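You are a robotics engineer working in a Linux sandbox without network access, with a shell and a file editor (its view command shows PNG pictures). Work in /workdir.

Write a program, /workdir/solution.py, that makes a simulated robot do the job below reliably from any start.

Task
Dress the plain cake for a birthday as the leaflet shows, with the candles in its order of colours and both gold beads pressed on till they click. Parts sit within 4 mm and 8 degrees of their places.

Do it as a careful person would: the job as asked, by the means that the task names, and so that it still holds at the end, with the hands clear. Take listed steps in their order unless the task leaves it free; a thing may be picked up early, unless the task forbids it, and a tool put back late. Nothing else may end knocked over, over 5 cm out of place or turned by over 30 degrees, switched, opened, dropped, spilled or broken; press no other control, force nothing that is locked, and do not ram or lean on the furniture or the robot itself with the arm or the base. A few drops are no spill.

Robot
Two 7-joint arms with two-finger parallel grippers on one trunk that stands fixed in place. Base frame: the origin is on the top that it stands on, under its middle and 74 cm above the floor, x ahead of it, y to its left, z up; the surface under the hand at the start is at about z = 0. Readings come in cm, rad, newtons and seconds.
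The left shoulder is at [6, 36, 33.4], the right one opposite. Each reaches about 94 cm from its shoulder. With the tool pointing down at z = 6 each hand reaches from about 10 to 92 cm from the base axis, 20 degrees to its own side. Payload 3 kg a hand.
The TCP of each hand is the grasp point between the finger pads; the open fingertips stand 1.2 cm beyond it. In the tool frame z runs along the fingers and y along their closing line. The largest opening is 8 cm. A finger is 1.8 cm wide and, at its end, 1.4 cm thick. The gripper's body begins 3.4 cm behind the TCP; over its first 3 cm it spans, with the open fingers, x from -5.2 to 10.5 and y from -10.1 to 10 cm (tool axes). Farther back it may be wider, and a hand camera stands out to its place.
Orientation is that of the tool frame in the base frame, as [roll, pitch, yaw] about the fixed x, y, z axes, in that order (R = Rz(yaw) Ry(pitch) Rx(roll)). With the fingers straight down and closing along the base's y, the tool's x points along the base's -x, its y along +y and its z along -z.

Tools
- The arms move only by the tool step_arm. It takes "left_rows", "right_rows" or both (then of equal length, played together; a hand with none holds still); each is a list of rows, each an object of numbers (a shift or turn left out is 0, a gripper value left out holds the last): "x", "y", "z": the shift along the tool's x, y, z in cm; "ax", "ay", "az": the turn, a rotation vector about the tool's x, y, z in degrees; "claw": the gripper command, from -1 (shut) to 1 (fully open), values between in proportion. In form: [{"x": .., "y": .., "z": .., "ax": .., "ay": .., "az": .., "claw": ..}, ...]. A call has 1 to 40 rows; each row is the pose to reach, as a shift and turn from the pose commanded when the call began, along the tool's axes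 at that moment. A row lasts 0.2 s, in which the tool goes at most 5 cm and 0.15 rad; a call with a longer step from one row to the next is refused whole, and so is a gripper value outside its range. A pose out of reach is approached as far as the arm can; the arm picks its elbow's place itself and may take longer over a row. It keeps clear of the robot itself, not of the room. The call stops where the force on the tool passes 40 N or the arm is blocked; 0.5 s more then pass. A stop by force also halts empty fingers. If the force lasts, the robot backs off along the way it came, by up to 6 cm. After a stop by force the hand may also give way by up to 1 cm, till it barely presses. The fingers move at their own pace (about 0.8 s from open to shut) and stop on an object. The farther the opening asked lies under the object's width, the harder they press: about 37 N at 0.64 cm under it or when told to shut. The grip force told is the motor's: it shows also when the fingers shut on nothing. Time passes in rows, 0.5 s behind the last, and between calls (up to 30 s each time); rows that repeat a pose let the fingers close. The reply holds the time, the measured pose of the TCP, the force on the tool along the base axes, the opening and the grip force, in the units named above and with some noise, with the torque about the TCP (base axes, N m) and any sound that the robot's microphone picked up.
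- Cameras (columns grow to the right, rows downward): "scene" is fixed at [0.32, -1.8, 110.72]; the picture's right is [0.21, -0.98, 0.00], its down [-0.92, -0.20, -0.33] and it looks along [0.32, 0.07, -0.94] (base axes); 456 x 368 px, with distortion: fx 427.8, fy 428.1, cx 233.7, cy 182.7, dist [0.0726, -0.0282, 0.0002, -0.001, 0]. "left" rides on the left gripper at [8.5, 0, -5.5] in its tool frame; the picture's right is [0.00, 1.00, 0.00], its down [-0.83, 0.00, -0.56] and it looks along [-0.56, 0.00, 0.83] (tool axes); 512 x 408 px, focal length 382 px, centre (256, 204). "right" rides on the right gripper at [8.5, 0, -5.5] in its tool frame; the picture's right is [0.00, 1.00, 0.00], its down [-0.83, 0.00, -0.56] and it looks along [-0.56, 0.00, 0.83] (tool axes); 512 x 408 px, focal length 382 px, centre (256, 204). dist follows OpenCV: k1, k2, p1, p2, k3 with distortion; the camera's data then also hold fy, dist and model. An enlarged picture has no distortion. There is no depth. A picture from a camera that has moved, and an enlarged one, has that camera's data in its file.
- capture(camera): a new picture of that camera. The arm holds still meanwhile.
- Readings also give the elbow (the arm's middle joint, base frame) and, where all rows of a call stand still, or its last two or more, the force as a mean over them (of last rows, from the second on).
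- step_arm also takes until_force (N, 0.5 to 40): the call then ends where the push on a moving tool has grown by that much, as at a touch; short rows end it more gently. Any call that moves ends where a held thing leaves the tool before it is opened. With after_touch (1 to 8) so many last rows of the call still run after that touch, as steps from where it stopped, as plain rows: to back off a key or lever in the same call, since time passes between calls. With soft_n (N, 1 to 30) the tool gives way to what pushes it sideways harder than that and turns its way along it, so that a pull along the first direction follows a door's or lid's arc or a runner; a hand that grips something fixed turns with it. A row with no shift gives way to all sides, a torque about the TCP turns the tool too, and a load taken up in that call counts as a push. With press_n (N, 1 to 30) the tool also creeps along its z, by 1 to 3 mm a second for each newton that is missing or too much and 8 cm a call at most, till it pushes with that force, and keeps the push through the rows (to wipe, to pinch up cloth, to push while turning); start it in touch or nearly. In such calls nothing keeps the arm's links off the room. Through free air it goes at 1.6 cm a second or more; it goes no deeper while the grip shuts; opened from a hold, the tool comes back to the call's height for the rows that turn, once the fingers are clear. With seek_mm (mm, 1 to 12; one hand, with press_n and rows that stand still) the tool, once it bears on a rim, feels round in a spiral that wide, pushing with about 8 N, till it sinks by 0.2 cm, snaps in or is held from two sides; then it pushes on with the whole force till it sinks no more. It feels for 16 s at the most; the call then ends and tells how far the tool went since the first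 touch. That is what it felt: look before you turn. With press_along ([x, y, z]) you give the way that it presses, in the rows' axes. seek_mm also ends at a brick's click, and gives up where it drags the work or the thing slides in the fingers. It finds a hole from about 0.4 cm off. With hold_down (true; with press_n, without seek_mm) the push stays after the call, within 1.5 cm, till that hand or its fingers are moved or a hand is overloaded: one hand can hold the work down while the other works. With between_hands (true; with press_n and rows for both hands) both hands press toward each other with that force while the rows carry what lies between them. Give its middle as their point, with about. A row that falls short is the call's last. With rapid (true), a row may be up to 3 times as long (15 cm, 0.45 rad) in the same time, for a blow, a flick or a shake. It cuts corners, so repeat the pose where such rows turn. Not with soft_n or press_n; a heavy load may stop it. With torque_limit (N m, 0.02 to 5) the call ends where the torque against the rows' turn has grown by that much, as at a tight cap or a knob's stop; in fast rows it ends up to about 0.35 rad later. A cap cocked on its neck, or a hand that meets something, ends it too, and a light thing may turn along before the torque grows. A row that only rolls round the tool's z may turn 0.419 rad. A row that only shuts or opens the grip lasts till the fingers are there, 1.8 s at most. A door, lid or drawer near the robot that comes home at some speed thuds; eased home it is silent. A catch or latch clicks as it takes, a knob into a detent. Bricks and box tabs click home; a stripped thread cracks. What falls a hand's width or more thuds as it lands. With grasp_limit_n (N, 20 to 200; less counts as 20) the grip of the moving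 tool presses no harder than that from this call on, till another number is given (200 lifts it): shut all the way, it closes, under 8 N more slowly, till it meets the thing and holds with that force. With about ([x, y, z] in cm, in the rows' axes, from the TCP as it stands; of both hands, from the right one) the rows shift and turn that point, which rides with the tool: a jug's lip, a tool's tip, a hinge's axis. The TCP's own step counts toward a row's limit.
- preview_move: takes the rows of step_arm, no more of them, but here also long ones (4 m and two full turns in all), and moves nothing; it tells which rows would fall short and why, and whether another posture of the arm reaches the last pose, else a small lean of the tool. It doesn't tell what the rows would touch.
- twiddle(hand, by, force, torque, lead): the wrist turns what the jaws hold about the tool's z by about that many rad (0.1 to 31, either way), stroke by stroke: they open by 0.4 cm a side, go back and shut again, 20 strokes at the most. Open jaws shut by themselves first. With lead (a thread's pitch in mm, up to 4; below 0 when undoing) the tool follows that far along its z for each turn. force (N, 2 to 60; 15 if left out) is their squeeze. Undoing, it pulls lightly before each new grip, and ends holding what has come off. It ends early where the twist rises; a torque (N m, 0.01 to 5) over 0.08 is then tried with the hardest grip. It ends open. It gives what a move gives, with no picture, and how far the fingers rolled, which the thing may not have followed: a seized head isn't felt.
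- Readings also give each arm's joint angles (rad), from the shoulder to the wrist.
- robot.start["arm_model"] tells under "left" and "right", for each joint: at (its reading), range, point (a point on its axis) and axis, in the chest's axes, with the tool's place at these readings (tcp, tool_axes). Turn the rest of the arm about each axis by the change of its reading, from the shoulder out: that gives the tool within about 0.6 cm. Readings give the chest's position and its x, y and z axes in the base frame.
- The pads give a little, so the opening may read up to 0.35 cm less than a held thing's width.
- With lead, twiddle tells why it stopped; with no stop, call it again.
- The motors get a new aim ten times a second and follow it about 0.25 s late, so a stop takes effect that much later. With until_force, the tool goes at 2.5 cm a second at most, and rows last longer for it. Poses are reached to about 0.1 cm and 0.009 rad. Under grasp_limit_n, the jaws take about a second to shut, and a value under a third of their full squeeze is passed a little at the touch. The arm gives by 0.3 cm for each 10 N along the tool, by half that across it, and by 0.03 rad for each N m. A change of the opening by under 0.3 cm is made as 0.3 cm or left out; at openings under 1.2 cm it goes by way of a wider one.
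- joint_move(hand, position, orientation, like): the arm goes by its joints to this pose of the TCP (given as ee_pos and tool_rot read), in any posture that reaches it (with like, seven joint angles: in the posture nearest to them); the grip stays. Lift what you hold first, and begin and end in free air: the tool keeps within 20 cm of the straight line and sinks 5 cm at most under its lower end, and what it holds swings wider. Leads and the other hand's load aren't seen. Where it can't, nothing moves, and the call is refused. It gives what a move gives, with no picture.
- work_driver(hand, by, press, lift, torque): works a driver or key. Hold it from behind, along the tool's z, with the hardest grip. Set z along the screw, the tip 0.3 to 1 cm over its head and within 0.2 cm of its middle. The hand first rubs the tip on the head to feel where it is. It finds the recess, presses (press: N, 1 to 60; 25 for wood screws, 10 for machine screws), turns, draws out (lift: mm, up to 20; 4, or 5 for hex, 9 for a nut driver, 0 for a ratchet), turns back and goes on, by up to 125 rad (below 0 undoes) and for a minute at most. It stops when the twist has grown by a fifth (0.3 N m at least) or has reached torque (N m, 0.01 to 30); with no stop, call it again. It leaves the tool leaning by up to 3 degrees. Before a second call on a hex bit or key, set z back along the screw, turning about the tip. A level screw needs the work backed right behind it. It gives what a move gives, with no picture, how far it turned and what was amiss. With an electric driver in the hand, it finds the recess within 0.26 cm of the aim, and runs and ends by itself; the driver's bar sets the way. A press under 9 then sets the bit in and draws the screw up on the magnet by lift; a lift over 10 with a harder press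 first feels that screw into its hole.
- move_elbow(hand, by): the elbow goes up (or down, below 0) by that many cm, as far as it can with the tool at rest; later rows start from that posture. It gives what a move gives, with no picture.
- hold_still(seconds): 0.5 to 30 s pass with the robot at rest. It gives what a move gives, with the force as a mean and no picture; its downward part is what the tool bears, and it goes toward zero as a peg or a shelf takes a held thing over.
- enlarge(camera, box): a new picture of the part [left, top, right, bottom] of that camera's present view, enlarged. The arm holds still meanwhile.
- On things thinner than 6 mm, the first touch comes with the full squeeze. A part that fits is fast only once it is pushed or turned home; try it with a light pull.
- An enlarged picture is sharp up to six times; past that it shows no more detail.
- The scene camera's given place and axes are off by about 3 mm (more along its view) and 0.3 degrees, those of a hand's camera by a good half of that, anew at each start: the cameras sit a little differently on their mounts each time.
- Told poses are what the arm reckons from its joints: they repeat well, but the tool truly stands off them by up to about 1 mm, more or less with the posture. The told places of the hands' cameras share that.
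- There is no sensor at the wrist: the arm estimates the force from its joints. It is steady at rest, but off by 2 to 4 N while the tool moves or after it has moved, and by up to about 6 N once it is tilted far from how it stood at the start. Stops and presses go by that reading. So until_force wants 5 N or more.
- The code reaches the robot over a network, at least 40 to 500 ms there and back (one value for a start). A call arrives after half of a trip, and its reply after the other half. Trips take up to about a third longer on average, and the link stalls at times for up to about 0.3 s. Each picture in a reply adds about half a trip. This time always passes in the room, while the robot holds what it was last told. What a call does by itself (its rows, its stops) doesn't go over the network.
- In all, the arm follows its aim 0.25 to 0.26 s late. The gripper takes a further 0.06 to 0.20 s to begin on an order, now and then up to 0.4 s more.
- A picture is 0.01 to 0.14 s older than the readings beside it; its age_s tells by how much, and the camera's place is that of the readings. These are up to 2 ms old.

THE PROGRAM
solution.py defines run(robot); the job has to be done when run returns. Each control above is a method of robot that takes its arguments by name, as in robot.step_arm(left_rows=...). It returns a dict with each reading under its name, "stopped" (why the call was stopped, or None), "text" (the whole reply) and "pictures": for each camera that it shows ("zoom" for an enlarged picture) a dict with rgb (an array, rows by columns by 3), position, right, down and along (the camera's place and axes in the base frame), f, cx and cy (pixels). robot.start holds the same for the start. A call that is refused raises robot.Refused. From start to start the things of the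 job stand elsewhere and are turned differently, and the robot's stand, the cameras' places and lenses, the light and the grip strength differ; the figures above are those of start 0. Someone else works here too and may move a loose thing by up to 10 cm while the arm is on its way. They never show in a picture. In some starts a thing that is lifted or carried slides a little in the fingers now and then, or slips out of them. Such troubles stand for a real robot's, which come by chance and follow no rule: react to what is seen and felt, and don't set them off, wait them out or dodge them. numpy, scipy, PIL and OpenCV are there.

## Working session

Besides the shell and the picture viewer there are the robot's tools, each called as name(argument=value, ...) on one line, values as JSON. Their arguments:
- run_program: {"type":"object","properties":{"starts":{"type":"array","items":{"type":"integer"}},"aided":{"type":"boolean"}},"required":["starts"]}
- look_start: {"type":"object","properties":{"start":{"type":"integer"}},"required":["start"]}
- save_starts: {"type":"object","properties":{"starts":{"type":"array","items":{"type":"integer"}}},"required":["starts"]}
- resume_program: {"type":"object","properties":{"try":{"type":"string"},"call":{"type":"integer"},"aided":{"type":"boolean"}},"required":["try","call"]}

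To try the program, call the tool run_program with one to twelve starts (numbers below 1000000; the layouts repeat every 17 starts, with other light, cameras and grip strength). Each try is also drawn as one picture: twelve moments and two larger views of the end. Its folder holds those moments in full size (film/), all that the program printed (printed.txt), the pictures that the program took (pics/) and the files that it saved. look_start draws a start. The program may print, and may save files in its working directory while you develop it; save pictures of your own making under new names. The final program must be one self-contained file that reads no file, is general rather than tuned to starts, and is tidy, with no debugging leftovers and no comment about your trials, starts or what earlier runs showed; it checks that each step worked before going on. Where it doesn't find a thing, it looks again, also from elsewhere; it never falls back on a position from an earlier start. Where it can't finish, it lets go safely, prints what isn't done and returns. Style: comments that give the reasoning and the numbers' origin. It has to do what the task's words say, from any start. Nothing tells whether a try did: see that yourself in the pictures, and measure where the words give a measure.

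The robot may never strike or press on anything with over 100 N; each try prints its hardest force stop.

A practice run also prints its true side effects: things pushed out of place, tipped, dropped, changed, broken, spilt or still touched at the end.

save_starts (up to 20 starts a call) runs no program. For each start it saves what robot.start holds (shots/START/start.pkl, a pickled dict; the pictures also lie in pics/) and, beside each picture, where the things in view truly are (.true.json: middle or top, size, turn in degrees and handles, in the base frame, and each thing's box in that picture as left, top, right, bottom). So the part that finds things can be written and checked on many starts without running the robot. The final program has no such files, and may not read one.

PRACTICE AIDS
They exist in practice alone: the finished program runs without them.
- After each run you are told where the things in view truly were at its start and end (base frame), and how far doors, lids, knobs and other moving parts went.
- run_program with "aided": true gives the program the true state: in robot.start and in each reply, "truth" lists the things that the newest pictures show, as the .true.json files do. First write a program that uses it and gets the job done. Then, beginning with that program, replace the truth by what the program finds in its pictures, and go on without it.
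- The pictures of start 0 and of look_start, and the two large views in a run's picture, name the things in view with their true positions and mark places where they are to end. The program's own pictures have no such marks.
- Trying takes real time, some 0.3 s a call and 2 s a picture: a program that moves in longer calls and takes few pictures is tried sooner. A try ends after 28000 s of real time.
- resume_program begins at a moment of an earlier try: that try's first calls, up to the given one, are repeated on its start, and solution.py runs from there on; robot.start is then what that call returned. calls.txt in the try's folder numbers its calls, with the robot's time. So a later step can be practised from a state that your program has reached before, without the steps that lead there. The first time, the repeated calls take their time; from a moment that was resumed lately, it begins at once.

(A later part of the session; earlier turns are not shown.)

```bash
cd /workdir; cat src/p8_job.py
```

```text
# ---------------------------------------------------------------- the job

class Place:
    """Where one part belongs: in a hole of the cake, or on the parts that fill other places."""

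    def __init__(self, name, kind, colour=None, hole=None, on=(), after=()):
        self.name, self.kind, self.colour, self.hole, self.on = name, kind, colour or kind.colours[0], hole, on
        self.needs, self.part = [*on, *after], None

    def marks(self, scene):
        """The things whose poses fix this place."""
        return [place.part for place in self.on] or [scene.cake]

    def mouths(self, scene):
        """The points at which the part first meets what takes it."""
        if self.on:
            return np.array([apply(part.estimate.T, EZ * part.kind.shape.solids[0].high[2])
                             for part in self.marks(scene)])
        return apply(scene.cake.estimate.T, [(*self.hole, CAKE_TOP)])

    def goal(self, scene):
        mouths = self.mouths(scene)
        along = mouths[-1] - mouths[0] if len(mouths) > 1 else scene.cake.estimate.T[:3, 0]
        return pose(mouths.mean(0) - EZ * self.kind.entry, turn_z(np.arctan2(along[1], along[0])))

    def holds(self, scene, part):
        """Whether a part sits here. In its hole it slides home by itself; out of it, it leans or is over 1 cm high."""
        near = norm(part.estimate.centre - apply(self.goal(scene), self.kind.shape.centre)) < 0.6
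        return near and (part.clicked if self.kind is BEAD else angle_between(part.estimate.T[:3, 2], EZ) < 8 * DEG)

    def is_bare(self, scene, view):
        """Whether the pink ring shows that a holder would cover. By its edges alone it passes for the holder's cup."""
        if self.kind is not HOLDER:
            return False
        ring = apply(scene.cake.estimate.T, circle_edges((*self.hole, CAKE_TOP), 0.68, 0.1, 1, 0)[:, :3])
        seen = [nearest_colour(tint_at(view, point[None]), ('white', 'pink', *CANDLE_COLOURS)) for point in ring]
        return seen.count('pink') > len(seen) / 6

    def expected(self, scene, depth_doubt):
        """Where a part that sits here must be, give or take the fit's play and the arm's error."""
        goal = self.goal(scene)
        return Estimate.about(self.kind.shape, goal, (0.08, 0.08, depth_doubt), np.array([0.5, 0.5, 0.3]) * DEG,
                              pivot=goal[:3, 3] + EZ * self.kind.entry)


class Job:
    # Places on the table to look down on. The first three show its middle and both sides; the rest, its fringes.
    OUTLOOKS = [np.array((x, y, 0.0)) for x, y in ((36, 0), (36, -30), (36, 30), (22, -12), (22, 12), (48, -42),
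                                                   (48, 42), (24, -54), (24, 54), (44, 0))]
    ROUNDS = 14     # steps (picks, hand-overs, tries to place) that one part may take

    def __init__(self, robot):
        self.arms = {side: Arm(robot, side) for side in SHOULDER}
        self.scene, self.places = Scene(robot.start['pictures']['scene']['position']), []
        self.shunned = []       # the (side, tool pose) pairs that have been tried for the present place
        self.refuted = []       # the (kind, centre) pairs of finds that a closer look has not borne out
        self.last_seen, self.cake_in_doubt = None, False

    # ------------------------------------------------------------ getting about

    def travel(self, arm, joints, make_room=True):
        """Takes an arm through free air; the other one first gets out of its way."""
        other = self.arms[OTHER[arm.side]]
        if make_room:
            self.travel(other, PARKED, make_room=False)
        if apart(arm.side, arm.joints, joints) < 1:
            return
        for tries_left in range(5, -1, -1):
            try:
                for stop in Router(arm, joints, self.scene.world() + other.body()).stops():
                    arm.swing(stop)
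                    self.check_load(arm)
                break
            except Blocked as blocked:
                if arm.is_at(forward(arm.side, joints)[0]):
                    break
                self.scene.barred.append((arm.side, blocked.joints))
                if not tries_left or not self.scene.world().allows(arm.side, joints):
                    raise
        arm.rest()
        self.check_load(arm)

    def check_load(self, arm):
        """If the part has slipped out, it is noted as lying somewhere below the hand."""
        if arm.has_lost():
            part = arm.let_go(arm.grip.opening)
            self.lose(part, part.estimate.centre)
            raise Trouble(f'the {part.kind.name} slipped out of the hand')

    def lose(self, part, near):
        self.scene.parts = [other for other in self.scene.parts if other is not part]
        self.last_seen = self.scene.surface(near)

    def refute(self, part):
        """A part has been moved, or it never was one. Others are looked for before the same find counts again."""
        self.refuted.append((part.kind, part.estimate.centre))
        self.lose(part, part.estimate.centre)

    def go_look(self, target, distance, slants, facing=None, without=None):
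        """Brings a free hand's camera to look at a target, and returns that arm."""
        free = [arm for arm in self.arms.values() if not arm.part]
        arm, joints = viewpoint(free, self.scene.world(without), target, distance, slants, facing)
        self.travel(arm, joints)
        return arm

    # ------------------------------------------------------------ finding things

    def find_leaflet(self):
        """Finds the leaflet, which stands at the back of the table, and returns the candles' colours in its order."""
        for y in (0, 20, -20, 40, -40, 10, -10):
            with contextlib.suppress(*TROUBLES):
                return self.read_leaflet(y)
            self.scene.leaflet = None
        raise Trouble('the leaflet could not be read')

    def read_leaflet(self, y):
        arm = self.go_look(np.array([42, y, 27.0]), 30, (42, 35), facing=np.pi)
        view = arm.picture()
        arm.calibrate(view)
        lean = turn(EX * LEAFLET_LEAN)
        guesses = [Estimate.about(LEAFLET, pose((x, y + dy, 0.8), turn_z((yaw - 90) * DEG) @ lean),
                                  (1, 2.5, 0.1), (0.005, 0.005, 2 * DEG))
                   for x in range(40, 59, 3) for dy in (-16, -8, 0, 8, 16) for yaw in (-8, -4, 0, 4, 8)]
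        self.scene.leaflet = fit = best_fits(guesses, view, 6)[0]
        drawn = apply(fit.T, DRAWN_CANDLES)
        if fit.support <= 0.35 or not view.shows(view.project(drawn), 20).all():
            raise Trouble('the leaflet is not in view')
        view = arm.picture(drawn, 8)
        fit = fit.loosened(0.1).fitted([view])
        stroke = np.outer(np.linspace(-0.5, 0.5, 11), EY)
        readings = []
        # The strokes are 4 mm wide, so a few sideways shifts are tried and the clearest reading is kept.
        for shift in np.linspace(-0.2, 0.2, 9):
            seen = np.array([tint_at(view, apply(fit.T, at + stroke + EX * shift)) for at in DRAWN_CANDLES])
            match = (seen - seen.mean(0)) @ unit([TINTS[colour] for colour in CANDLE_COLOURS]).T
            order = linear_sum_assignment(-match)[1]
            readings.append((match[range(5), order].min(), [CANDLE_COLOURS[i] for i in order]))
        clarity, order = max(readings)
        if clarity <= 0.1:
            raise Trouble('its colours are unclear')
        return order

    def look_for_cake(self, arm, view):
        middle = rosette_ring(view)
        return self.scene.fit_cake(arm.picture([middle + EZ * CAKE_TOP], 9), middle)

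    def find_cake_again(self):
        for place in [self.scene.cake.estimate.centre] + self.OUTLOOKS[:3]:
            arm = self.go_look(place, 50, (0, 15, 30))
            if self.look_for_cake(arm, arm.picture()):
                return
        raise Trouble('the cake cannot be found')

    def find_board(self, near):
        arm = self.go_look(near, 50, (0, 10, 20))
        for T, half in patches(arm.picture(), 'teal', 0.8, 1):
            if half.min() > 11 and norm(T[:2, 3] - near[:2]) < 20:
                if board := self.scene.fit_board(arm.picture([T[:3, 3]], 16), T):
                    # What stands in a rack shows best from the side.
                    slots, T = apply(self.scene.boards[board], board.slots) + EZ * 5, self.scene.boards[board]
                    arm = self.go_look(slots.mean(0), 38, (30, 20, 40, 10), np.arctan2(-T[1, 1], -T[0, 1]))
                    return self.scene.take_stock(arm.picture(slots, 7), board)

    def find_tray(self, near):
        arm = self.go_look(near, 45, (0, 10, 20))
        for T, half in patches(arm.picture(), 'blue', TRAY_TOP, 3)[:1]:
            self.scene.fit_tray(arm.picture([T[:3, 3] + EZ * TRAY_TOP], 11), T)

    def survey(self):
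        """Finds the cake, the tray and the boards with what stands in their racks."""
        for count, place in enumerate(self.OUTLOOKS):
            if count >= 3 and self.scene.cake and len(self.scene.boards) == len(BOARDS):
                return
            with contextlib.suppress(*TROUBLES):
                self.survey_round(place)
        if not self.scene.cake:
            raise Trouble('the cake cannot be found')

    def survey_round(self, place):
        arm = self.go_look(place, 55, (0, 10, 20))
        view = arm.picture()
        arm.calibrate(view)
        if not self.scene.cake:
            self.look_for_cake(arm, view)
        for T, half in patches(view, 'teal', 0.8, 1):
            if half.min() > 5 and all(norm(T[:3, 3] - known[:3, 3]) > 16 for known in self.scene.boards.values()):
                self.find_board(T[:3, 3])
        for T, half in patches(view, 'blue', TRAY_TOP, 3)[:1] if self.scene.tray is None else ():
            self.find_tray(T[:3, 3])

    def missing(self):
        """The kind and colour of each part that the job needs and whose whereabouts are not known."""
        wanted = [(place.kind, place.colour) for place in self.places]
        for part in self.scene.parts + [arm.part for arm in self.arms.values() if arm.part]:
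            if (part.kind, part.colour) in wanted:
                wanted.remove((part.kind, part.colour))
        return wanted

    def search(self, outlooks, cake_weight):
        """Looks down from one place after another till no loose part is missing."""
        for place, height, slants in outlooks:
            if not self.missing():
                return
            with contextlib.suppress(*TROUBLES):
                self.scan(self.go_look(place, height, slants), cake_weight)

    def scan(self, arm, cake_weight):
        view = arm.picture()
        for colour in dict.fromkeys(colour for _, colour in self.missing()):
            for spot in itertools.islice(self.scene.spots(view, colour, cake_weight), 8):
                kinds = dict.fromkeys(kind for kind, wanted in self.missing() if wanted == colour)
                if not kinds:
                    break
                self.examine(arm, spot, kinds, colour)

    def examine(self, arm, spot, kinds, colour):
        view = arm.picture([spot + EZ], 2.5 * max(kind.shape.reach for kind in kinds))
        fit, kind = max(((self.scene.identify(view, kind, spot)[0], kind) for kind in kinds),
                        key=lambda entry: entry[0].evidence)
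        # From above, a holder has much the outline of a bead. A banner is too thin to show its colour, but unique.
        inside = apply(fit.T, 0.7 * kind.skin + 0.3 * kind.shape.centre)
        coloured = nearest_colour(tint_at(view, inside), (*kind.colours, 'white', 'wood', 'teal')) == colour
        refuted = any(k is kind and norm(at - fit.centre) < 2 for k, at in self.refuted)
        new = not refuted and not self.scene.is_taken(fit.centre)
        if fit.support > 0.5 and fit.evidence > 1.5 and (coloured or kind is BANNER) and new:
            self.scene.parts.append(Part(kind, colour, fit))

    def search_everywhere(self, near=None):
        """The cake is full of gleams and pink, so it is searched only near where a part was lost, or late."""
        if near is not None:
            self.search([(near, 42, (0, 10, 20)), (near, 36, (35, 25))], 0.3)
        self.search([(place, 55, (0, 10, 20)) for place in self.OUTLOOKS[2::-1] + self.OUTLOOKS[3:5]], 0)
        self.search([(place, 50, (10, 0, 20)) for place in self.OUTLOOKS], 0.3)

    def study(self, part):
        """Makes sure how a loose part lies: from above, then aslant till one reading stands out."""
        kind, centre = part.kind, part.estimate.centre
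        distance = 20 + 1.5 * kind.shape.reach
        try:
            arm = self.go_look(centre, distance, (0, 10, 20, 30, 45), without=part)
        except Trouble:
            self.refute(part)
            raise
        view = arm.picture([centre], kind.shape.reach + 2.5)
        rivals, reading = self.scene.identify(view, kind, self.scene.surface(centre), part), 1
        for turned in (0, 2, -2) if rivals[0].support > 0.45 else ():
            T = rivals[0].T
            # A banner is looked at from its flat side, anything else from its foot's.
            side = -T[:3, 2] if kind.round else T[:3, 1] * np.sign(T[:3, 1] @ (view.eye - rivals[0].centre + EX))
            facing = np.arctan2(side[1], side[0]) + turned if turned or np.hypot(*side[:2]) > 0.4 else None
            try:
                arm = self.go_look(rivals[0].centre, distance, (40, 30, 50, 20), facing, part)
            except Trouble:
                continue
            view = arm.picture([rivals[0].centre], kind.shape.reach + 1.5)
            rivals = best_fits([rival.loosened(0.12, 2 * DEG) for rival in rivals], view, 5, self.scene.screens(part))
            unlike = [rival for rival in rivals if angle_between(rival.T[:3, 2], rivals[0].T[:3, 2]) > 15 * DEG
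                      and (kind.round or abs(rival.T[:3, 2] @ rivals[0].T[:3, 2]) < 0.9)]
            # Glare may wash out the banner's words, which alone tell its top from its foot.
            reading = uprightness(view, rivals[0]) if kind is BANNER else 1
            if (rivals[0].support > 0.5 and abs(reading) > 0.28
                    and all(rivals[0].evidence > rival.evidence + 1 for rival in unlike)):
                break
        if rivals[0].support < 0.45 or self.scene.is_taken(rivals[0].centre, part):
            self.refute(part)
            raise Trouble(f'the {kind.name} is no longer where it was')
        part.estimate, part.eye = self.scene.settled(rivals[0], kind), view.eye
        # One that stands is seldom upside down, so that takes a clear reading.
        if reading < -0.25 * abs(part.estimate.T[2, 2]):
            part.estimate.T = part.estimate.T @ pose(2 * kind.shape.centre, turn_y(np.pi))

    # ------------------------------------------------------------ handling a part

    def pick(self, part, place):
        if not part.racked:
            self.study(part)
        if place.holds(self.scene, part):
            place.part, part.place = part, place
            return
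< truncated lines 280-320 >
..."""
        shift = norm(target[:3, 3] - stance.tool[:3, 3])
        twist = Rotation.from_matrix(target[:3, :3].T @ stance.tool[:3, :3]).magnitude()
        tips, rest = self.scene.world(part).hand_room(shifted(target, EZ * 0.15)[None], opening, 1)[:, 0]
        if shift > 1 or twist > 12 * DEG or tips <= 0 or rest < -0.05:
            raise Trouble(f'the {arm.side} hand needs a new plan')

    def see_load(self, arm, view, screens):
        """Measures how the part sits in the fingers now; it may have slid or turned between the pads."""
        self.check_load(arm)
        fit = best_fits([arm.held.loosened(0.01, 0.1 * DEG).favoured(0).moved(arm.tool)], view, 1, screens)[0]
        slid = best_fits([guess.moved(arm.tool) for guess in arm.slides()], view, 8, screens)[0]
        # Of so many guesses one always suits a little better by chance. A real slide gains a sixth of the edges.
        if slid.evidence > fit.evidence + 0.13 * max(fit.exposed, slid.exposed, 8):
            fit = slid
        if fit.support > 0.35:
            arm.held = fit.moved(inverse(arm.tool))
        return fit.support > 0.35

    def hand_over(self, giver, meeting):
        taker, part, grip = self.arms[OTHER[giver.side]], giver.part, meeting.grip
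        self.travel(giver, meeting.giver)
        taker.open_to(grip.opening)
        self.travel(taker, meeting.taker, make_room=False)
        giver.rest()
        self.see_load(giver, giver.picture(), [taker.screen()])
        part.estimate, start = giver.held.moved(giver.tool).loosened(0.1), taker.tool
        try:
            for short, stray in ((2, (0.4, 8 * DEG)), (0, None)):
                view = taker.picture(apply(part.estimate.T, part.kind.shape.box), 1)
                if not part.follow(view, [giver.screen()], stray):
                    raise Trouble(f'the {part.kind.name} is not to be seen in the other hand')
                giver.held = part.estimate.moved(inverse(giver.tool))
                target = aim(start, part.kind, part.estimate.T, grip.held)
                if hand_world(giver.tool, giver.opening).hand_room(target[None], grip.opening, 1).min() <= 0:
                    raise Trouble('the hands need a new plan')
                taker.reach(target @ pose(-EZ * short), guard=12)
            taker.shut_on(part, grip)
        except TROUBLES:
            taker.open_to(grip.opening)
            taker.glide(start)
            giver.rest()
            raise
        giver.let_go(giver.grip.opening)
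        giver.glide(giver.tool @ pose(-EZ * BACK), 1.0)
        self.travel(giver, PARKED, make_room=False)

    def lay_down(self, arm, stance):
        self.travel(arm, stance.joints)
        # The guard ends the way down if the part meets the table early.
        arm.reach(shifted(stance.tool, EZ * stance.rise))
        arm.glide(stance.tool, 0.2, guard=6)
        self.check_load(arm)
        self.scene.parts.append(arm.let_go(for_leaving(arm.grip).opening))
        arm.withdraw(stance)

    def look_ahead(self, arm, place, marks, stray=None):
        """Measures the held part, and the things that fix its place, in one picture. Tells whether they are there."""
        shape = place.kind.shape
        points = np.vstack([place.mouths(self.scene), apply(arm.tool @ arm.held.T, shape.box)])
        view = arm.picture(points, 1.5) if place.on else arm.picture()
        if not self.see_load(arm, view, self.scene.screens()):
            raise Trouble(f'the {place.kind.name} is not to be seen in the hand')
        return all([mark.follow(view, self.scene.screens(mark) + [(shape, arm.tool @ arm.held.T)], stray)
                    for mark in marks])

    def sight_place(self, arm, place, stance):
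        """Finds a place exactly, from high enough for the held part not to hide it."""
        for under in place.on:
            under.part.estimate = under.expected(self.scene, 0.03)
        # A slanting camera may have to come lower to show the place at all.
        if not arm.outlook().shows(arm.outlook().project(place.mouths(self.scene)), 40).all():
            arm.reach(shifted(stance.tool, EZ * stance.rise))
        start, asides = arm.tool, [0]
        if place.kind is BANNER:
            # The camera looks along the banner, which hides the poles unless the hand steps aside.
            world = self.scene.world()
            asides = [y for y in (3.5, -3.5) if world.hand_room((start @ pose(EY * y))[None], 1, 2).min() > 1] or [0]
        for y, stray in zip(asides, (NUDGED, None)):
            if y:
                arm.reach(start @ pose(EY * y))
            if not self.look_ahead(arm, place, place.marks(self.scene), stray) and stray:
                self.cake_in_doubt = True
                raise Trouble('its place is not where it was')

    def line_up(self, arm, place, stance):
        """Brings the part to 4 mm over its place. Returns the tool's pose at home."""
        kind = place.kind
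        self.sight_place(arm, place, stance)
        # One camera tells least well how far off the part is, so a second and third try allow for that either way.
        ahead = unit((arm.tool @ MOUNT)[:3, 2] * (1, 1, 0)) * (0, 0.15, -0.15)[(arm.setbacks - 1) % 3]
        for count, gap in enumerate((2.0, 0.4, 0.4, 0.4)):
            if count > 1:
                self.look_ahead(arm, place, [] if place.on else place.marks(self.scene))
            home = shifted(aim(stance.tool, kind, place.goal(self.scene), arm.held.T), ahead)
            self.keep_to_plan(arm, shifted(home, EZ * kind.slide), stance, for_leaving(arm.grip).opening)
            over = shifted(home, EZ * (kind.entry + gap))
            miss = (over - arm.tool) @ arm.held.T[:, 3]
            if count > 1 and norm(miss[:2]) < 0.05 and abs(miss[2]) < 0.2:
                break
            arm.reach(over, 1.0)
        return home

    def press_bead(self, arm, home):
        """Pushes the bead down its pole a millimetre at a time till it clicks, which takes 25 N at the most."""
        idle, start, clicks, pushed = arm.force[2], arm.tool, arm.clicks, 0
        while arm.clicks == clicks and arm.force[2] - idle < 32 and pushed < 3.6:
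            step = 0.12 if arm.force[2] - idle > 4 or arm.tool[2, 3] < home[2, 3] + 0.6 else 0.25
            arm.glide(shifted(arm.tool, -EZ * step))
            pushed += step
            # A push that builds up while the bead is still high means that it sits on the pole's end.
            if arm.force[2] - idle > 8 and arm.tool[2, 3] > home[2, 3] + BEAD.entry - 0.3:
                break
        # Pressed all the way down, it is home even if the click was not heard.
        bottomed = arm.force[2] - idle >= 32 and abs(arm.tool[2, 3] - home[2, 3]) < 0.25
        # The arm is a spring: it is eased back before the fingers open.
        arm.rise(max(pushed - (start[2, 3] - arm.tool[2, 3]), 0))
        return bottomed or arm.clicks > clicks

    def push_home(self, arm, kind, home):
        """Lowers a loosely fitting part, the first bit slowly. Once it is well in, it may slide the rest by itself."""
        idle = arm.force[2]
        for left, step, guard in ((kind.entry - 0.5, 0.08, 6), (kind.slide, 0.25, 8)):
            if arm.glide(shifted(home, EZ * left), step, guard)['stopped']:
                break
        return arm.tool[2, 3] - home[2, 3] < 0.5 * kind.entry and arm.force[2] - idle < 10

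    def insert(self, arm, place, stance):
        self.shunned.append((arm.side, stance.tool))
        self.travel(arm, stance.joints)
        kind, part = place.kind, arm.part
        try:
            home = self.line_up(arm, place, stance)
            went_in = self.press_bead(arm, home) if kind is BEAD else self.push_home(arm, kind, home)
            # A part that has slipped out this close to its place may well have slid into it.
            if not went_in and not arm.has_lost():
                raise Trouble('it did not go in')
            part.clicked = went_in and kind is BEAD
            self.scene.parts.append(arm.let_go(for_leaving(arm.grip).opening))
        finally:
            arm.withdraw(stance)
        view = arm.picture(apply(place.goal(self.scene), kind.shape.box), 1.5)
        if not self.sits(view, part, place) and not part.clicked:
            raise Trouble('it is not seen to sit right')
        place.part, part.place = part, place

    def sits(self, view, part, place):
        part.estimate = place.expected(self.scene, 0.2)
        return (part.follow(view, self.scene.screens(part), (0.4, 3 * DEG)) and place.holds(self.scene, part)
                and not place.is_bare(self.scene, view))

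    def fill(self, place):
        """Gets one place filled, deciding anew after each step from what is known then."""
        self.shunned, troubles = [], []
        for _ in range(self.ROUNDS):
            try:
                self.advance(place)
                troubles.clear()
            except TROUBLES as trouble:
                print(f'{place.name}: {trouble}')
                troubles.append(str(trouble))
            # The same trouble five times running will not go away; it may once other parts are out of the way.
            if place.part or troubles[-5:].count(troubles and troubles[-1]) == 5:
                break
        self.empty_hands()

    def advance(self, place):
        for arm in self.arms.values():
            if arm.part:
                arm.rest()
                self.check_load(arm)
        if self.cake_in_doubt:
            self.cake_in_doubt = False
            self.find_cake_again()
        arm = next((arm for arm in self.arms.values() if arm.part), None)
        if arm is None:
            for board, T in list(self.scene.boards.items()):
                if board.kind is place.kind and (place.kind, place.colour) in self.missing():
                    self.find_board(T[:3, 3])
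            if (place.kind, place.colour) in self.missing():
                self.search_everywhere(self.last_seen)
            parts = [part for part in self.scene.parts
                     if not part.place and (part.kind, part.colour) == (place.kind, place.colour)]
            if not parts:
                self.refuted.clear()
                raise Trouble('it cannot be found')
            goal = place.goal(self.scene)[:3, 3]
            part = min(parts, key=lambda part: norm(part.estimate.centre - goal) + 8 * part.failures)
            part.failures += 1
            return self.pick(part, place)
        planner = Planner(self.scene, arm.part, place.goal(self.scene), self.shunned)
        grip = arm.grip._replace(held=arm.held.T)
        arm.setbacks += 1
        if arm.setbacks <= 3 and (stance := planner.placing(arm.side, grip)):
            self.insert(arm, place, stance)
        elif arm.setbacks <= 3 and (meeting := planner.handing_over(arm.side, grip)):
            self.hand_over(arm, meeting)
        elif stance := planner.laying_down(arm.side, grip):
            self.lay_down(arm, stance)
        elif arm.setbacks <= 6 and (stance := planner.placing(arm.side, grip, anyhow=True)):
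            self.insert(arm, place, stance)
        elif stance := planner.laying_down(arm.side, grip, anyhow=True):
            self.lay_down(arm, stance)
        else:
            raise Trouble('there is no way on with this grip')

    def empty_hands(self):
        """Puts down what is still held: at an open place if there is a way, or else gently straight below."""
        for arm in self.arms.values():
            if arm.part:
                planner = Planner(self.scene, arm.part, None, [])
                with contextlib.suppress(*TROUBLES):
                    if stance := planner.laying_down(arm.side, arm.grip._replace(held=arm.held.T), anyhow=True):
                        self.lay_down(arm, stance)
            if arm.part:
                drop = arm.tool[2, 3] - self.scene.surface(arm.tool[:3, 3])[2]
                arm.glide(shifted(arm.tool, -EZ * drop), 1.0, guard=6)
                self.scene.parts.append(arm.let_go(arm.grip.opening))
                arm.rise(10)

    # ------------------------------------------------------------ the whole

    def lay_out(self, colours):
        """The places in the leaflet's order. The arc is filled from its middle, where fingers have the least room."""
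        poles = [Place(f'{side} pole', POLE, hole=hole) for side, hole in zip(('left', 'right'), POLE_HOLES)]
        banner = Place('banner', BANNER, on=poles)
        beads = [Place(f'bead on the {pole.name}', BEAD, on=[pole], after=[banner]) for pole in poles]
        holders = [Place(f'holder {i + 1}', HOLDER, hole=hole) for i, hole in enumerate(HOLDER_HOLES)]
        candles = [Place(f'{colour} candle', CANDLE, colour, on=[holder]) for colour, holder in zip(colours, holders)]
        self.places = [*poles, banner, *beads] + [row[i] for row in (holders, candles) for i in (2, 1, 3, 0, 4)]

    def inspect(self):
        """Looks at the work from up to four sides. A part that none of them shows in its place is to be done again."""
        doubtful = [place for place in self.places if place.part]
        for facing in (np.pi, 2, -2, None):
            if not doubtful:
                return
            with contextlib.suppress(*TROUBLES):
                middle = self.scene.cake.estimate.centre + EZ * 5
                view = self.go_look(middle, 34, (45, 35, 55), facing).picture([middle], 12)
                doubtful = [place for place in doubtful if not self.sits(view, place.part, place)]
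                if len(doubtful) > len(self.places) / 2:
                    self.find_cake_again()
        # What carries a part that is seen to sit right must sit right itself.
        for place in doubtful[::-1]:
            if not any(place in other.needs and other.part for other in self.places):
                place.part.place = None
                place.part = None

    def dress_cake(self):
        for arm in self.arms.values():
            arm.rise(14)
        self.lay_out(self.find_leaflet())
        self.survey()
        self.search_everywhere()
        for _ in range(3):
            for place in self.places:
                if not place.part and all(other.part for other in place.needs):
                    self.fill(place)
            self.inspect()
            if all(place.part for place in self.places):
                return

    def finish(self):
        """Lets go of everything, clears the hands and tells what is not done."""
        with contextlib.suppress(*TROUBLES):
            self.empty_hands()
        for arm in self.arms.values():
            with contextlib.suppress(*TROUBLES):
                self.travel(arm, PARKED, make_room=False)
        undone = [place.name for place in self.places if not place.part] if self.places else ['everything']
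        print('Not done: ' + ', '.join(undone) if undone else 'The cake is dressed.')


def run(robot):
    job = Job(robot)
    try:
        job.dress_cake()
    except TROUBLES as trouble:
        print('Stopped:', trouble)
    finally:
        job.finish()
```

```bash
cd /workdir; cat src/p1_base.py src/p2_fit.py
```

```text
"""Dresses the cake as the leaflet shows: two poles, the banner, two beads, five holders and five candles.

The hands' cameras find each thing by fitting a model of its edges to their pictures. For each part a planner picks
an arm and a grip that leave the hand room both where the part lies and where it belongs; a part that lies awkwardly
goes by way of the other hand, or is laid down anew. The part is measured in the fingers just before it goes in and
is looked at once it sits. After every step the next one is chosen afresh, so a part that has been moved, has slid or
has been dropped is simply looked for and taken again.
"""
import contextlib
import functools
import itertools
import re
import warnings
from typing import NamedTuple

import cv2
import numpy as np
from scipy.optimize import linear_sum_assignment
from scipy.spatial.transform import Rotation

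# ---------------------------------------------------------------- geometry
# Lengths are in cm, angles in rad unless written with DEG. A pose is a 4 x 4 matrix.

DEG = np.pi / 180
EX, EY, EZ = np.eye(3)
norm = np.linalg.norm


class Trouble(Exception):
    """A step did not work out; the caller looks again and tries anew."""


class Blocked(Trouble):
    """An arm could not get to, or past, a posture."""

    def __init__(self, side, joints):
        super().__init__(f'the {side} arm cannot get there')
        self.side, self.joints = side, joints


# A picture with nothing in it to fit may also make the arithmetic fail; that too only calls for another look.
TROUBLES = (Trouble, ValueError, IndexError, cv2.error)


def unit(v):
    v = np.asarray(v, float)
    return v / (norm(v, axis=-1, keepdims=True) + 1e-12)


def turn(vector):
    return Rotation.from_rotvec(vector).as_matrix()


def turn_z(angle):
    c, s, o = np.cos(angle), np.sin(angle), np.zeros(np.shape(angle))
    return np.stack([c, -s, o, s, c, o, o, o, o + 1], -1).reshape(np.shape(angle) + (3, 3))


def turn_y(angle):
    c, s, o = np.cos(angle), np.sin(angle), np.zeros(np.shape(angle))
    return np.stack([c, o, s, o, o + 1, o, -s, o, c], -1).reshape(np.shape(angle) + (3, 3))


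def pose(position=(0, 0, 0), rotation=np.eye(3)):
    position, rotation = np.asarray(position, float), np.asarray(rotation, float)
    out = np.zeros(np.broadcast_shapes(position.shape[:-1], rotation.shape[:-2]) + (4, 4))
    out[..., :3, :3], out[..., :3, 3], out[..., 3, 3] = rotation, position, 1
    return out


def inverse(T):
    back = np.swapaxes(T[..., :3, :3], -1, -2)
    return pose(-(back @ T[..., :3, 3:])[..., 0], back)


def apply(T, points):
    """Points (n x 3, or one) moved by a pose or by a stack of poses."""
    points = np.asarray(points, float)
    if points.ndim == 1:
        return T[..., :3, :3] @ points + T[..., :3, 3]
    return points @ np.swapaxes(T[..., :3, :3], -1, -2) + T[..., None, :3, 3]


def shifted(T, by):
    out = np.array(T)
    out[..., :3, 3] += by
    return out


def angle_between(a, b):
    return np.arccos(np.clip(np.sum(unit(a) * unit(b), -1), -1, 1))


def direction(azimuth, from_up):
    return np.array([np.cos(azimuth) * np.sin(from_up), np.sin(azimuth) * np.sin(from_up), np.cos(from_up)])


def corners(low, high):
    return np.array(list(itertools.product(*zip(low, high))), float)


def along_line(a, b, step):
    """Points from a to b, at most step apart."""
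    return np.linspace(a, b, int(np.ceil(norm(np.subtract(b, a)) / step)) + 1)


# ---------------------------------------------------------------- edge models
# Things are found by laying the edges of a model over a picture and moving the model till they agree.

class Lathe:
    """A solid of revolution about z. Its profile runs from the axis at the foot round to the axis at the top.

    A profile row is (radius, height, crease, rough): crease weighs the circle there where it is no outline
    (0: not seen), and rough is how far the real surface strays from the model up to the next row.
    """
    CELL = 0.02

    def __init__(self, profile, at=(0, 0, 0)):
        self.profile, self.at = np.array(profile, float), np.array(at, float)
        self.r, self.z, self.crease, self.rough = self.profile.T
        self.normal = unit(np.stack([np.diff(self.z), -np.diff(self.r)], 1))
        self.low = np.array([-self.r.max(), -self.r.max(), self.z.min()]) + at
        self.high = np.array([self.r.max(), self.r.max(), self.z.max()]) + at
        outline = np.stack([self.r, self.z - self.z.min()], 1) / self.CELL
        section = np.zeros(np.ceil(outline.max(0)[::-1]).astype(int) + 2, np.uint8)
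        cv2.fillPoly(section, [np.round(outline).astype(np.int32)], 1)
        # Shrunk by two cells, so that a point on the surface does not hide itself.
        self.section = cv2.erode(np.pad(section, ((2, 0), (0, 0))), np.ones((5, 5), np.uint8))[2:] > 0

    def radius_at(self, heights):
        """The outer radius at these heights, 0 beyond the ends."""
        share = (np.asarray(heights)[..., None] - self.z[:-1]) / (np.diff(self.z) + 1e-9)
        return np.where((share >= 0) & (share <= 1), self.r[:-1] + share * np.diff(self.r), 0).max(-1)

    def edges(self, eye, step):
        """Rows of (point, tangent, weight, rough) for outlines and creases, hidden or not."""
        eye = eye - self.at
        reach, bearing = np.hypot(eye[0], eye[1]) + 1e-9, np.arctan2(eye[1], eye[0])
        out, up = self.normal.T
        # A face is turned to the eye where out * reach * cos(azimuth - bearing) exceeds this.
        level = out * self.r[:-1] + up * (self.z[:-1] - eye[2])
        rows = []
        for i in np.flatnonzero(np.abs(level) < out * reach):
            count = max(1, round(np.hypot(self.r[i + 1] - self.r[i], self.z[i + 1] - self.z[i]) / step))
            for azimuth in bearing + np.arccos(level[i] / (out[i] * reach)) * np.array([1, -1]):
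                a, b = ([self.r[k] * np.cos(azimuth), self.r[k] * np.sin(azimuth), self.z[k]] for k in (i, i + 1))
                rows.append(line_edges(a, b, count, 1, self.rough[i]))
        for i in range(1, len(self.r) - 1):
            circle = circle_edges((0, 0, self.z[i]), self.r[i], step, 1, max(self.rough[i - 1:i + 1]))
            toward = (circle[:, 0] * eye[0] + circle[:, 1] * eye[1]) / self.r[i]
            before, after = out[i - 1] * toward > level[i - 1], out[i] * toward > level[i]
            convex = out[i - 1] * up[i] > up[i - 1] * out[i]
            circle[:, 6] = np.where(before & after, self.crease[i], (before ^ after) & convex)
            rows.append(circle[circle[:, 6] > 0])
        rows = np.vstack(rows)
        rows[:, :3] += self.at
        return rows

    def hides(self, points, eye):
        way = unit(eye - points)
        near, far = slab(points, way, self.low, self.high)
        hidden = np.zeros(len(points), bool)
        hit = far > near
        t = near[hit, None] + (far - near)[hit, None] * np.linspace(0.02, 0.98, 32)
        p = points[hit, None] + way[hit, None] * t[..., None] - self.at
        row = np.clip(np.round((p[..., 2] - self.z.min()) / self.CELL).astype(int), 0, len(self.section) - 1)
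        column = np.round(np.hypot(p[..., 0], p[..., 1]) / self.CELL).astype(int)
        hidden[hit] = self.section[row, np.minimum(column, self.section.shape[1] - 1)].any(1)
        return hidden


class Block:
    """A box that hides what lies behind it."""

    def __init__(self, low, high):
        self.low, self.high = np.array(low, float), np.array(high, float)

    def hides(self, points, eye):
        near, far = slab(points, unit(eye - points), self.low + 0.02, self.high - 0.02)
        return (far > near) & (near < norm(eye - points, axis=1))


def slab(start, way, low, high):
    """How far along each ray it enters and leaves a box."""
    way = np.where(np.abs(way) < 1e-9, 1e-9, way)
    a, b = (np.asarray(low) - start) / way, (np.asarray(high) - start) / way
    return np.maximum(np.minimum(a, b).max(1), 0), np.maximum(a, b).min(1)


def line_edges(a, b, count, weight, rough):
    a, b = np.asarray(a, float), np.asarray(b, float)
    rows = np.empty((count, 8))
    rows[:, :3] = a + (b - a) * ((np.arange(count) + 0.5) / count)[:, None]
    rows[:, 3:6], rows[:, 6], rows[:, 7] = (b - a) / count, weight, rough
    return rows


def circle_edges(centre, radius, step, weight, rough):
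    count = max(8, round(2 * np.pi * radius / step))
    a = np.arange(count) * 2 * np.pi / count
    rows = np.zeros((count, 8))
    rows[:, 0], rows[:, 1] = radius * np.cos(a), radius * np.sin(a)
    rows[:, 3], rows[:, 4] = -rows[:, 1] * 2 * np.pi / count, rows[:, 0] * 2 * np.pi / count
    rows[:, :3] += centre
    rows[:, 6], rows[:, 7] = weight, rough
    return rows


class Shape:
    """Solids and drawn edges of one rigid thing. grain (cm) is the finest detail needed to recognise it."""

    def __init__(self, centre, grain, step, solids=(), chains=(), circles=(), rough=0.0):
        self.centre, self.grain, self.step, self.solids = np.array(centre, float), grain, step, list(solids)
        self.size_doubt = 0.0       # the share by which it may look larger or smaller than the model
        drawn = [line_edges(a, b, max(1, round(norm(np.subtract(b, a)) / step)), 1, rough)
                 for chain in chains for a, b in zip(chain, chain[1:])]
        drawn += [circle_edges(at, radius, step, 1, rough) for at, radius in circles]
        self.drawn = np.vstack(drawn + [np.zeros((0, 8))])
        extremes = np.vstack([self.drawn[:, :3]] + [corners(solid.low, solid.high) for solid in self.solids])
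        self.box = corners(extremes.min(0), extremes.max(0))
        self.reach = norm(extremes - self.centre, axis=1).max()

    def hides(self, T, points, eye):
        back = inverse(T)
        points, eye = apply(back, points), apply(back, eye)
        hidden = np.zeros(len(points), bool)
        for solid in self.solids:
            hidden |= solid.hides(points, eye)
        return hidden

    def visible_edges(self, T, eye, screens):
        """The edges, in the base frame, that neither the thing itself nor a (shape, pose) in screens hides."""
        own_eye = apply(inverse(T), eye)
        rows = np.vstack([self.drawn] + [s.edges(own_eye, self.step) for s in self.solids if isinstance(s, Lathe)])
        rows[:, :3], rows[:, 3:6] = apply(T, rows[:, :3]), rows[:, 3:6] @ T[:3, :3].T
        sight = unit(apply(T, self.centre) - eye)
        for shape, place in [(self, T)] + screens:
            if norm(np.cross(apply(place, shape.centre) - eye, sight)) < shape.reach + self.reach:
                rows = rows[~shape.hides(place, rows[:, :3], eye)]
        return rows


class View:
    """A picture with its camera's pose (x right, y down, z ahead) and the things known to be in the way."""
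    # Brightness and two colour differences. Colour counts more, because shadows change it least.
    CHANNELS = np.array([[1 / 3, 1 / 3, 1 / 3], [1.1, -1.1, 0], [0.55, 0.55, -1.1]], np.float32)

    def __init__(self, rgb, camera, f, middle, screens=()):
        self.rgb, self.camera, self.f, self.middle = rgb, camera, f, np.array(middle, float)
        self.eye, self.size, self.screens = camera[:3, 3], np.array(rgb.shape[1::-1]), list(screens)
        self._levels, self._maps = {}, {}

    def project(self, points):
        p = apply(inverse(self.camera), points)
        return self.middle + self.f * p[..., :2] / np.maximum(p[..., 2:], 0.1)

    def ray(self, pixels):
        p = (np.asarray(pixels, float) - self.middle) / self.f
        return np.concatenate([p, np.ones_like(p[..., :1])], -1) @ self.camera[:3, :3].T

    def on_level(self, pixels, height):
        ray = self.ray(pixels)
        return self.eye + ray * (height - self.eye[2]) / np.minimum(ray[..., 2:], -1e-3)

    def shows(self, pixels, border=0):
        return ((pixels >= border) & (pixels <= self.size - 1 - border)).all(-1)

    def pixels_per_cm(self, point):
        return self.f / max((point - self.eye) @ self.camera[:3, 2], 1)

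    def slopes(self, level):
        """Colour gradients relative to the brightness, in the picture shrunk by 2 ** level."""
        if level not in self._levels:
            small = cv2.resize(self.rgb.astype(np.float32), None, fx=0.5 ** level, fy=0.5 ** level,
                               interpolation=cv2.INTER_AREA)
            image = cv2.GaussianBlur(cv2.transform(small, self.CHANNELS), (0, 0), 0.7 if level else 1.0)
            light = cv2.blur(image[..., 0], (7, 7))[..., None] + 25
            gx, gy = (cv2.Sobel(image, -1, dx, 1 - dx, scale=1 / 8) / light for dx in (1, 0))
            self._levels[level] = np.stack([(gx * gx).sum(2), (gx * gy).sum(2), (gy * gy).sum(2)], -1)
        return self._levels[level]

    def edge_maps(self, level):
        """For 12 directions of an edge's normal: how clearly such an edge runs within a pixel of each place."""
        if level not in self._maps:
            maps = [clearness(edge_strength(self.slopes(level), np.cos(a), np.sin(a)))
                    for a in np.arange(12) * np.pi / 12]
            self._maps[level] = np.array([cv2.GaussianBlur(m, (0, 0), 0.6) for m in maps], np.float32)
        return self._maps[level]

    def pixel_motion(self, points, pivot):
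        """How the pixels of points move with a shift and a small turn about the pivot: n x 2 x 6."""
        p = apply(inverse(self.camera), points)
        axes = self.camera[:3, :3].T
        shift = self.f / p[:, 2, None, None] * (axes[:2] - (p[:, :2] / p[:, 2:])[..., None] * axes[2])
        return np.concatenate([shift, np.cross((points - pivot)[:, None], shift)], 2)


def edge_strength(slopes, nx, ny):
    """The gradient across an edge with this normal, less the gradient along it."""
    xx, xy, yy = np.moveaxis(slopes, -1, 0)
    across = np.maximum(xx * nx * nx + 2 * xy * nx * ny + yy * ny * ny, 0)
    return np.maximum(np.sqrt(across) - 1.5 * np.sqrt(np.maximum(xx + yy - across, 0)), 0)


def clearness(strength):
    """0 for grain and shading (about 1 % a pixel), near 1 for a real edge (5 % and more)."""
    return strength ** 2 / (strength ** 2 + 0.025 ** 2)


class Estimate:
    """A thing's pose and what is unknown about it.

    The columns of spread are one-sigma changes (shift, then turn about the shape's centre). What no column
    holds stays fixed: that is how "stands on the table" or "lies between the pads" is told to the fit.
    """

    def __init__(self, shape, T, spread):
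        self.shape, self.T, self.spread = shape, T, spread
        self.support = 0.0      # the share of the model's visible edges that the last picture bore out
        self.evidence = 0.0     # cm of edge borne out less cm of edge missed, over all pictures
        self.exposed = 0.0      # cm of edge that the last picture should have shown

    @classmethod
    def about(cls, shape, T, shift, tilt, pivot=None):
        """With these sigmas (one or three each) along the frame's axes and about them, through the pivot."""
        spread = np.diag(np.concatenate([np.broadcast_to(shift, 3), np.broadcast_to(tilt, 3)]))
        if pivot is not None:
            spread[:3, 3:] = np.cross(spread[3:, 3:], apply(T, shape.centre) - pivot).T
        return cls(shape, T, spread)

    @property
    def centre(self):
        return apply(self.T, self.shape.centre)

    def changed(self, amounts, spread=None):
        change, pivot = self.spread @ amounts, self.centre
        T = pose(pivot + change[:3], turn(change[3:])) @ shifted(self.T, -pivot)
        out = Estimate(self.shape, T, self.spread if spread is None else spread)
        out.support, out.evidence = self.support, self.evidence
        return out

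    def moved(self, by):
        out = Estimate(self.shape, by @ self.T, np.kron(np.eye(2), by[:3, :3]) @ self.spread)
        out.support, out.evidence = self.support, self.evidence
        return out

    def favoured(self, evidence):
        self.evidence = evidence
        return self

    def loosened(self, shift, tilt=0.0):
        """The same, less certain by that much."""
        wider = np.hstack([self.spread, Estimate.about(self.shape, self.T, shift, tilt).spread])
        return self.changed(np.zeros(self.spread.shape[1]), np.linalg.qr(wider.T, mode='r').T)

    def with_point_at(self, point, height, sigma):
        """Updated by the knowledge that this point of it lies at that height."""
        row = np.append(EZ, np.cross(point - self.centre, EZ)) @ self.spread / sigma
        cover = np.linalg.inv(np.outer(row, row) + np.eye(len(row)))
        return self.changed(cover @ row * (height - point[2]) / sigma, self.spread @ np.linalg.cholesky(cover))

    def in_view(self, view, screens):
        """Visible edges: points, pixels, normals in the picture, weights (cm as seen) and roughness (pixels)."""
        rows = self.shape.visible_edges(self.T, view.eye, view.screens + list(screens))
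        pixels = view.project(rows[:, :3])
        rows, pixels = rows[view.shows(pixels, 3)], pixels[view.shows(pixels, 3)]
        run, scale = view.project(rows[:, :3] + rows[:, 3:6]) - pixels, view.pixels_per_cm(self.centre)
        normals = unit(np.stack([run[:, 1], -run[:, 0]], 1))
        return rows[:, :3], pixels, normals, rows[:, 6] * norm(run, axis=1) / scale, rows[:, 7] * scale

    def coarse_level(self, view):
        return int(max(0, np.round(np.log2(view.pixels_per_cm(self.centre) * self.shape.grain))))

    def slid(self, view, screens=()):
        """Shifted across the picture, within three sigmas, to where most edges agree; with a rough score."""
        level = self.coarse_level(view)
        maps, k = view.edge_maps(level), 0.5 ** level
        _, pixels, normals, weights, _ = self.in_view(view, screens)
        motion = view.pixel_motion(self.centre[None], self.centre)[0] @ self.spread * k
        cover = motion @ motion.T + 0.5 * np.eye(2)
        rx, ry = np.minimum(np.ceil(3 * np.sqrt(np.diag(cover))), 60).astype(int)
        maps = np.pad(maps, ((0, 0), (ry, ry + 1), (rx, rx + 1)))
        bins = np.round(np.arctan2(normals[:, 1], normals[:, 0]) * 12 / np.pi).astype(int) % 12
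        score = np.zeros((2 * ry + 1, 2 * rx + 1), np.float32)
        for (x, y), b, w in zip(np.round((pixels + 0.5) * k - 0.5).astype(int), bins, weights):
            score += w * maps[b, y:y + 2 * ry + 1, x:x + 2 * rx + 1]
        shifts = np.stack(np.meshgrid(np.arange(-rx, rx + 1), np.arange(-ry, ry + 1)), -1)
        oddness = (shifts @ np.linalg.inv(cover) * shifts).sum(2)
        score -= (0.35 + 0.01 * oddness) * weights.sum()
        best = np.unravel_index(np.argmax(score), score.shape)
        return motion.T @ np.linalg.solve(cover - 0.49 * np.eye(2), shifts[best]), score[best]

    def fitted(self, views, amounts=None, screens=()):
        """Moved till its edges lie on those of the views, from coarse to fine (reweighted least squares)."""
        # An error in size looks like one in distance. So a shift along the line of sight is fitted too, and dropped.
        seeming = np.append(self.shape.size_doubt * (self.centre - views[0].eye), np.zeros(3))
        free, count = Estimate(self.shape, self.T, np.column_stack([self.spread, seeming])), self.spread.shape[1] + 1
        amounts = np.zeros(count) if amounts is None else np.append(amounts, 0)
        for finer, window in ((0, 2.5), (0, 1.5), (1, 2.0), (1, 1.5), (2, 2.0), (3, 1.5), (3, 1.2)):
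            now = free.changed(amounts)
            found = [now.offsets(view, screens, max(0, now.coarse_level(view) - finer), window) for view in views]
            motion, offset, weight, clear, scale = (np.concatenate(column) for column in zip(*found))
            motion = motion @ free.spread
            # Neighbouring edge points err alike, so all together count as 30 independent ones.
            trust = 30 * weight * clear / (weight.sum() + 1e-9)
            step = np.zeros(count)
            for width in (3.0, 2.0, 1.5):
                w = trust / (1 + ((offset - motion @ step) / width) ** 2) ** 2
                knowledge = motion.T * w @ motion + np.eye(count)
                step = np.linalg.solve(knowledge, motion.T @ (w * offset) - amounts)
            amounts = amounts + step
        borne_out = weight @ (clear / (1 + ((offset - motion @ step) / 1.5) ** 4))
        out = self.changed(amounts[:-1], self.spread @ np.linalg.cholesky(np.linalg.inv(knowledge)[:-1, :-1]))
        out.support, out.exposed = borne_out / (weight.sum() + 1e-9), weight.sum()
        out.evidence += borne_out - weight.sum() * (0.4 + 0.005 * amounts @ amounts)
        return out

    def offsets(self, view, screens, level, window):
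        """For each edge point, how far along its normal the picture's edge lies, in units of the expected error."""
        points, pixels, normals, weights, rough = self.in_view(view, screens)
        if not len(points):
            return np.zeros((0, 6)), *np.zeros((4, 0))
        k = 0.5 ** level
        window, error = np.hypot(window, rough * k), np.hypot(0.7, rough * k)
        steps = np.arange(-int(2.5 * window.max()) - 3, int(2.5 * window.max()) + 4)
        places = (((pixels + 0.5) * k - 0.5)[:, None] + steps[:, None] * normals[:, None]).astype(np.float32)
        slopes = cv2.remap(view.slopes(level), places, None, cv2.INTER_LINEAR)
        strength = edge_strength(slopes, normals[:, :1], normals[:, 1:])
        # An edge is a narrow peak; shading and gleams are wide, and cancel against their values 3 pixels aside.
        before, middle, after = strength[:, 2:-4], strength[:, 3:-3], strength[:, 4:-2]
        sharp = np.maximum(middle - (strength[:, :-6] + strength[:, 6:]) / 2, 0)
        merit = ((middle >= before) & (middle > after)) * clearness(1.5 * sharp) * sharp ** 0.2
        merit *= np.exp(-0.5 * (steps[3:-3] / window[:, None]) ** 2)
        i = np.arange(len(points)), np.argmax(merit, 1)
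        peak = 0.5 * (before[i] - after[i]) / np.minimum(before[i] - 2 * middle[i] + after[i], -1e-9)
        offset = steps[3:-3][i[1]] + np.clip(peak, -0.5, 0.5)
        motion = np.einsum('ni,nij->nj', normals, view.pixel_motion(points, self.centre)) * k
        return motion / error[:, None], offset / error, weights, clearness(1.5 * sharp[i]) * (merit[i] > 0), error


def best_fits(guesses, view, keep, screens=()):
    """The guesses that suit the view best after fitting, the best first."""
    slid = [(guess, *guess.slid(view, screens)) for guess in guesses]
    slid.sort(key=lambda entry: -entry[2] - entry[0].evidence)
    fits = [guess.fitted([view], amounts, screens) for guess, amounts, _ in slid[:keep]]
    return sorted(fits, key=lambda fit: -fit.evidence)
```

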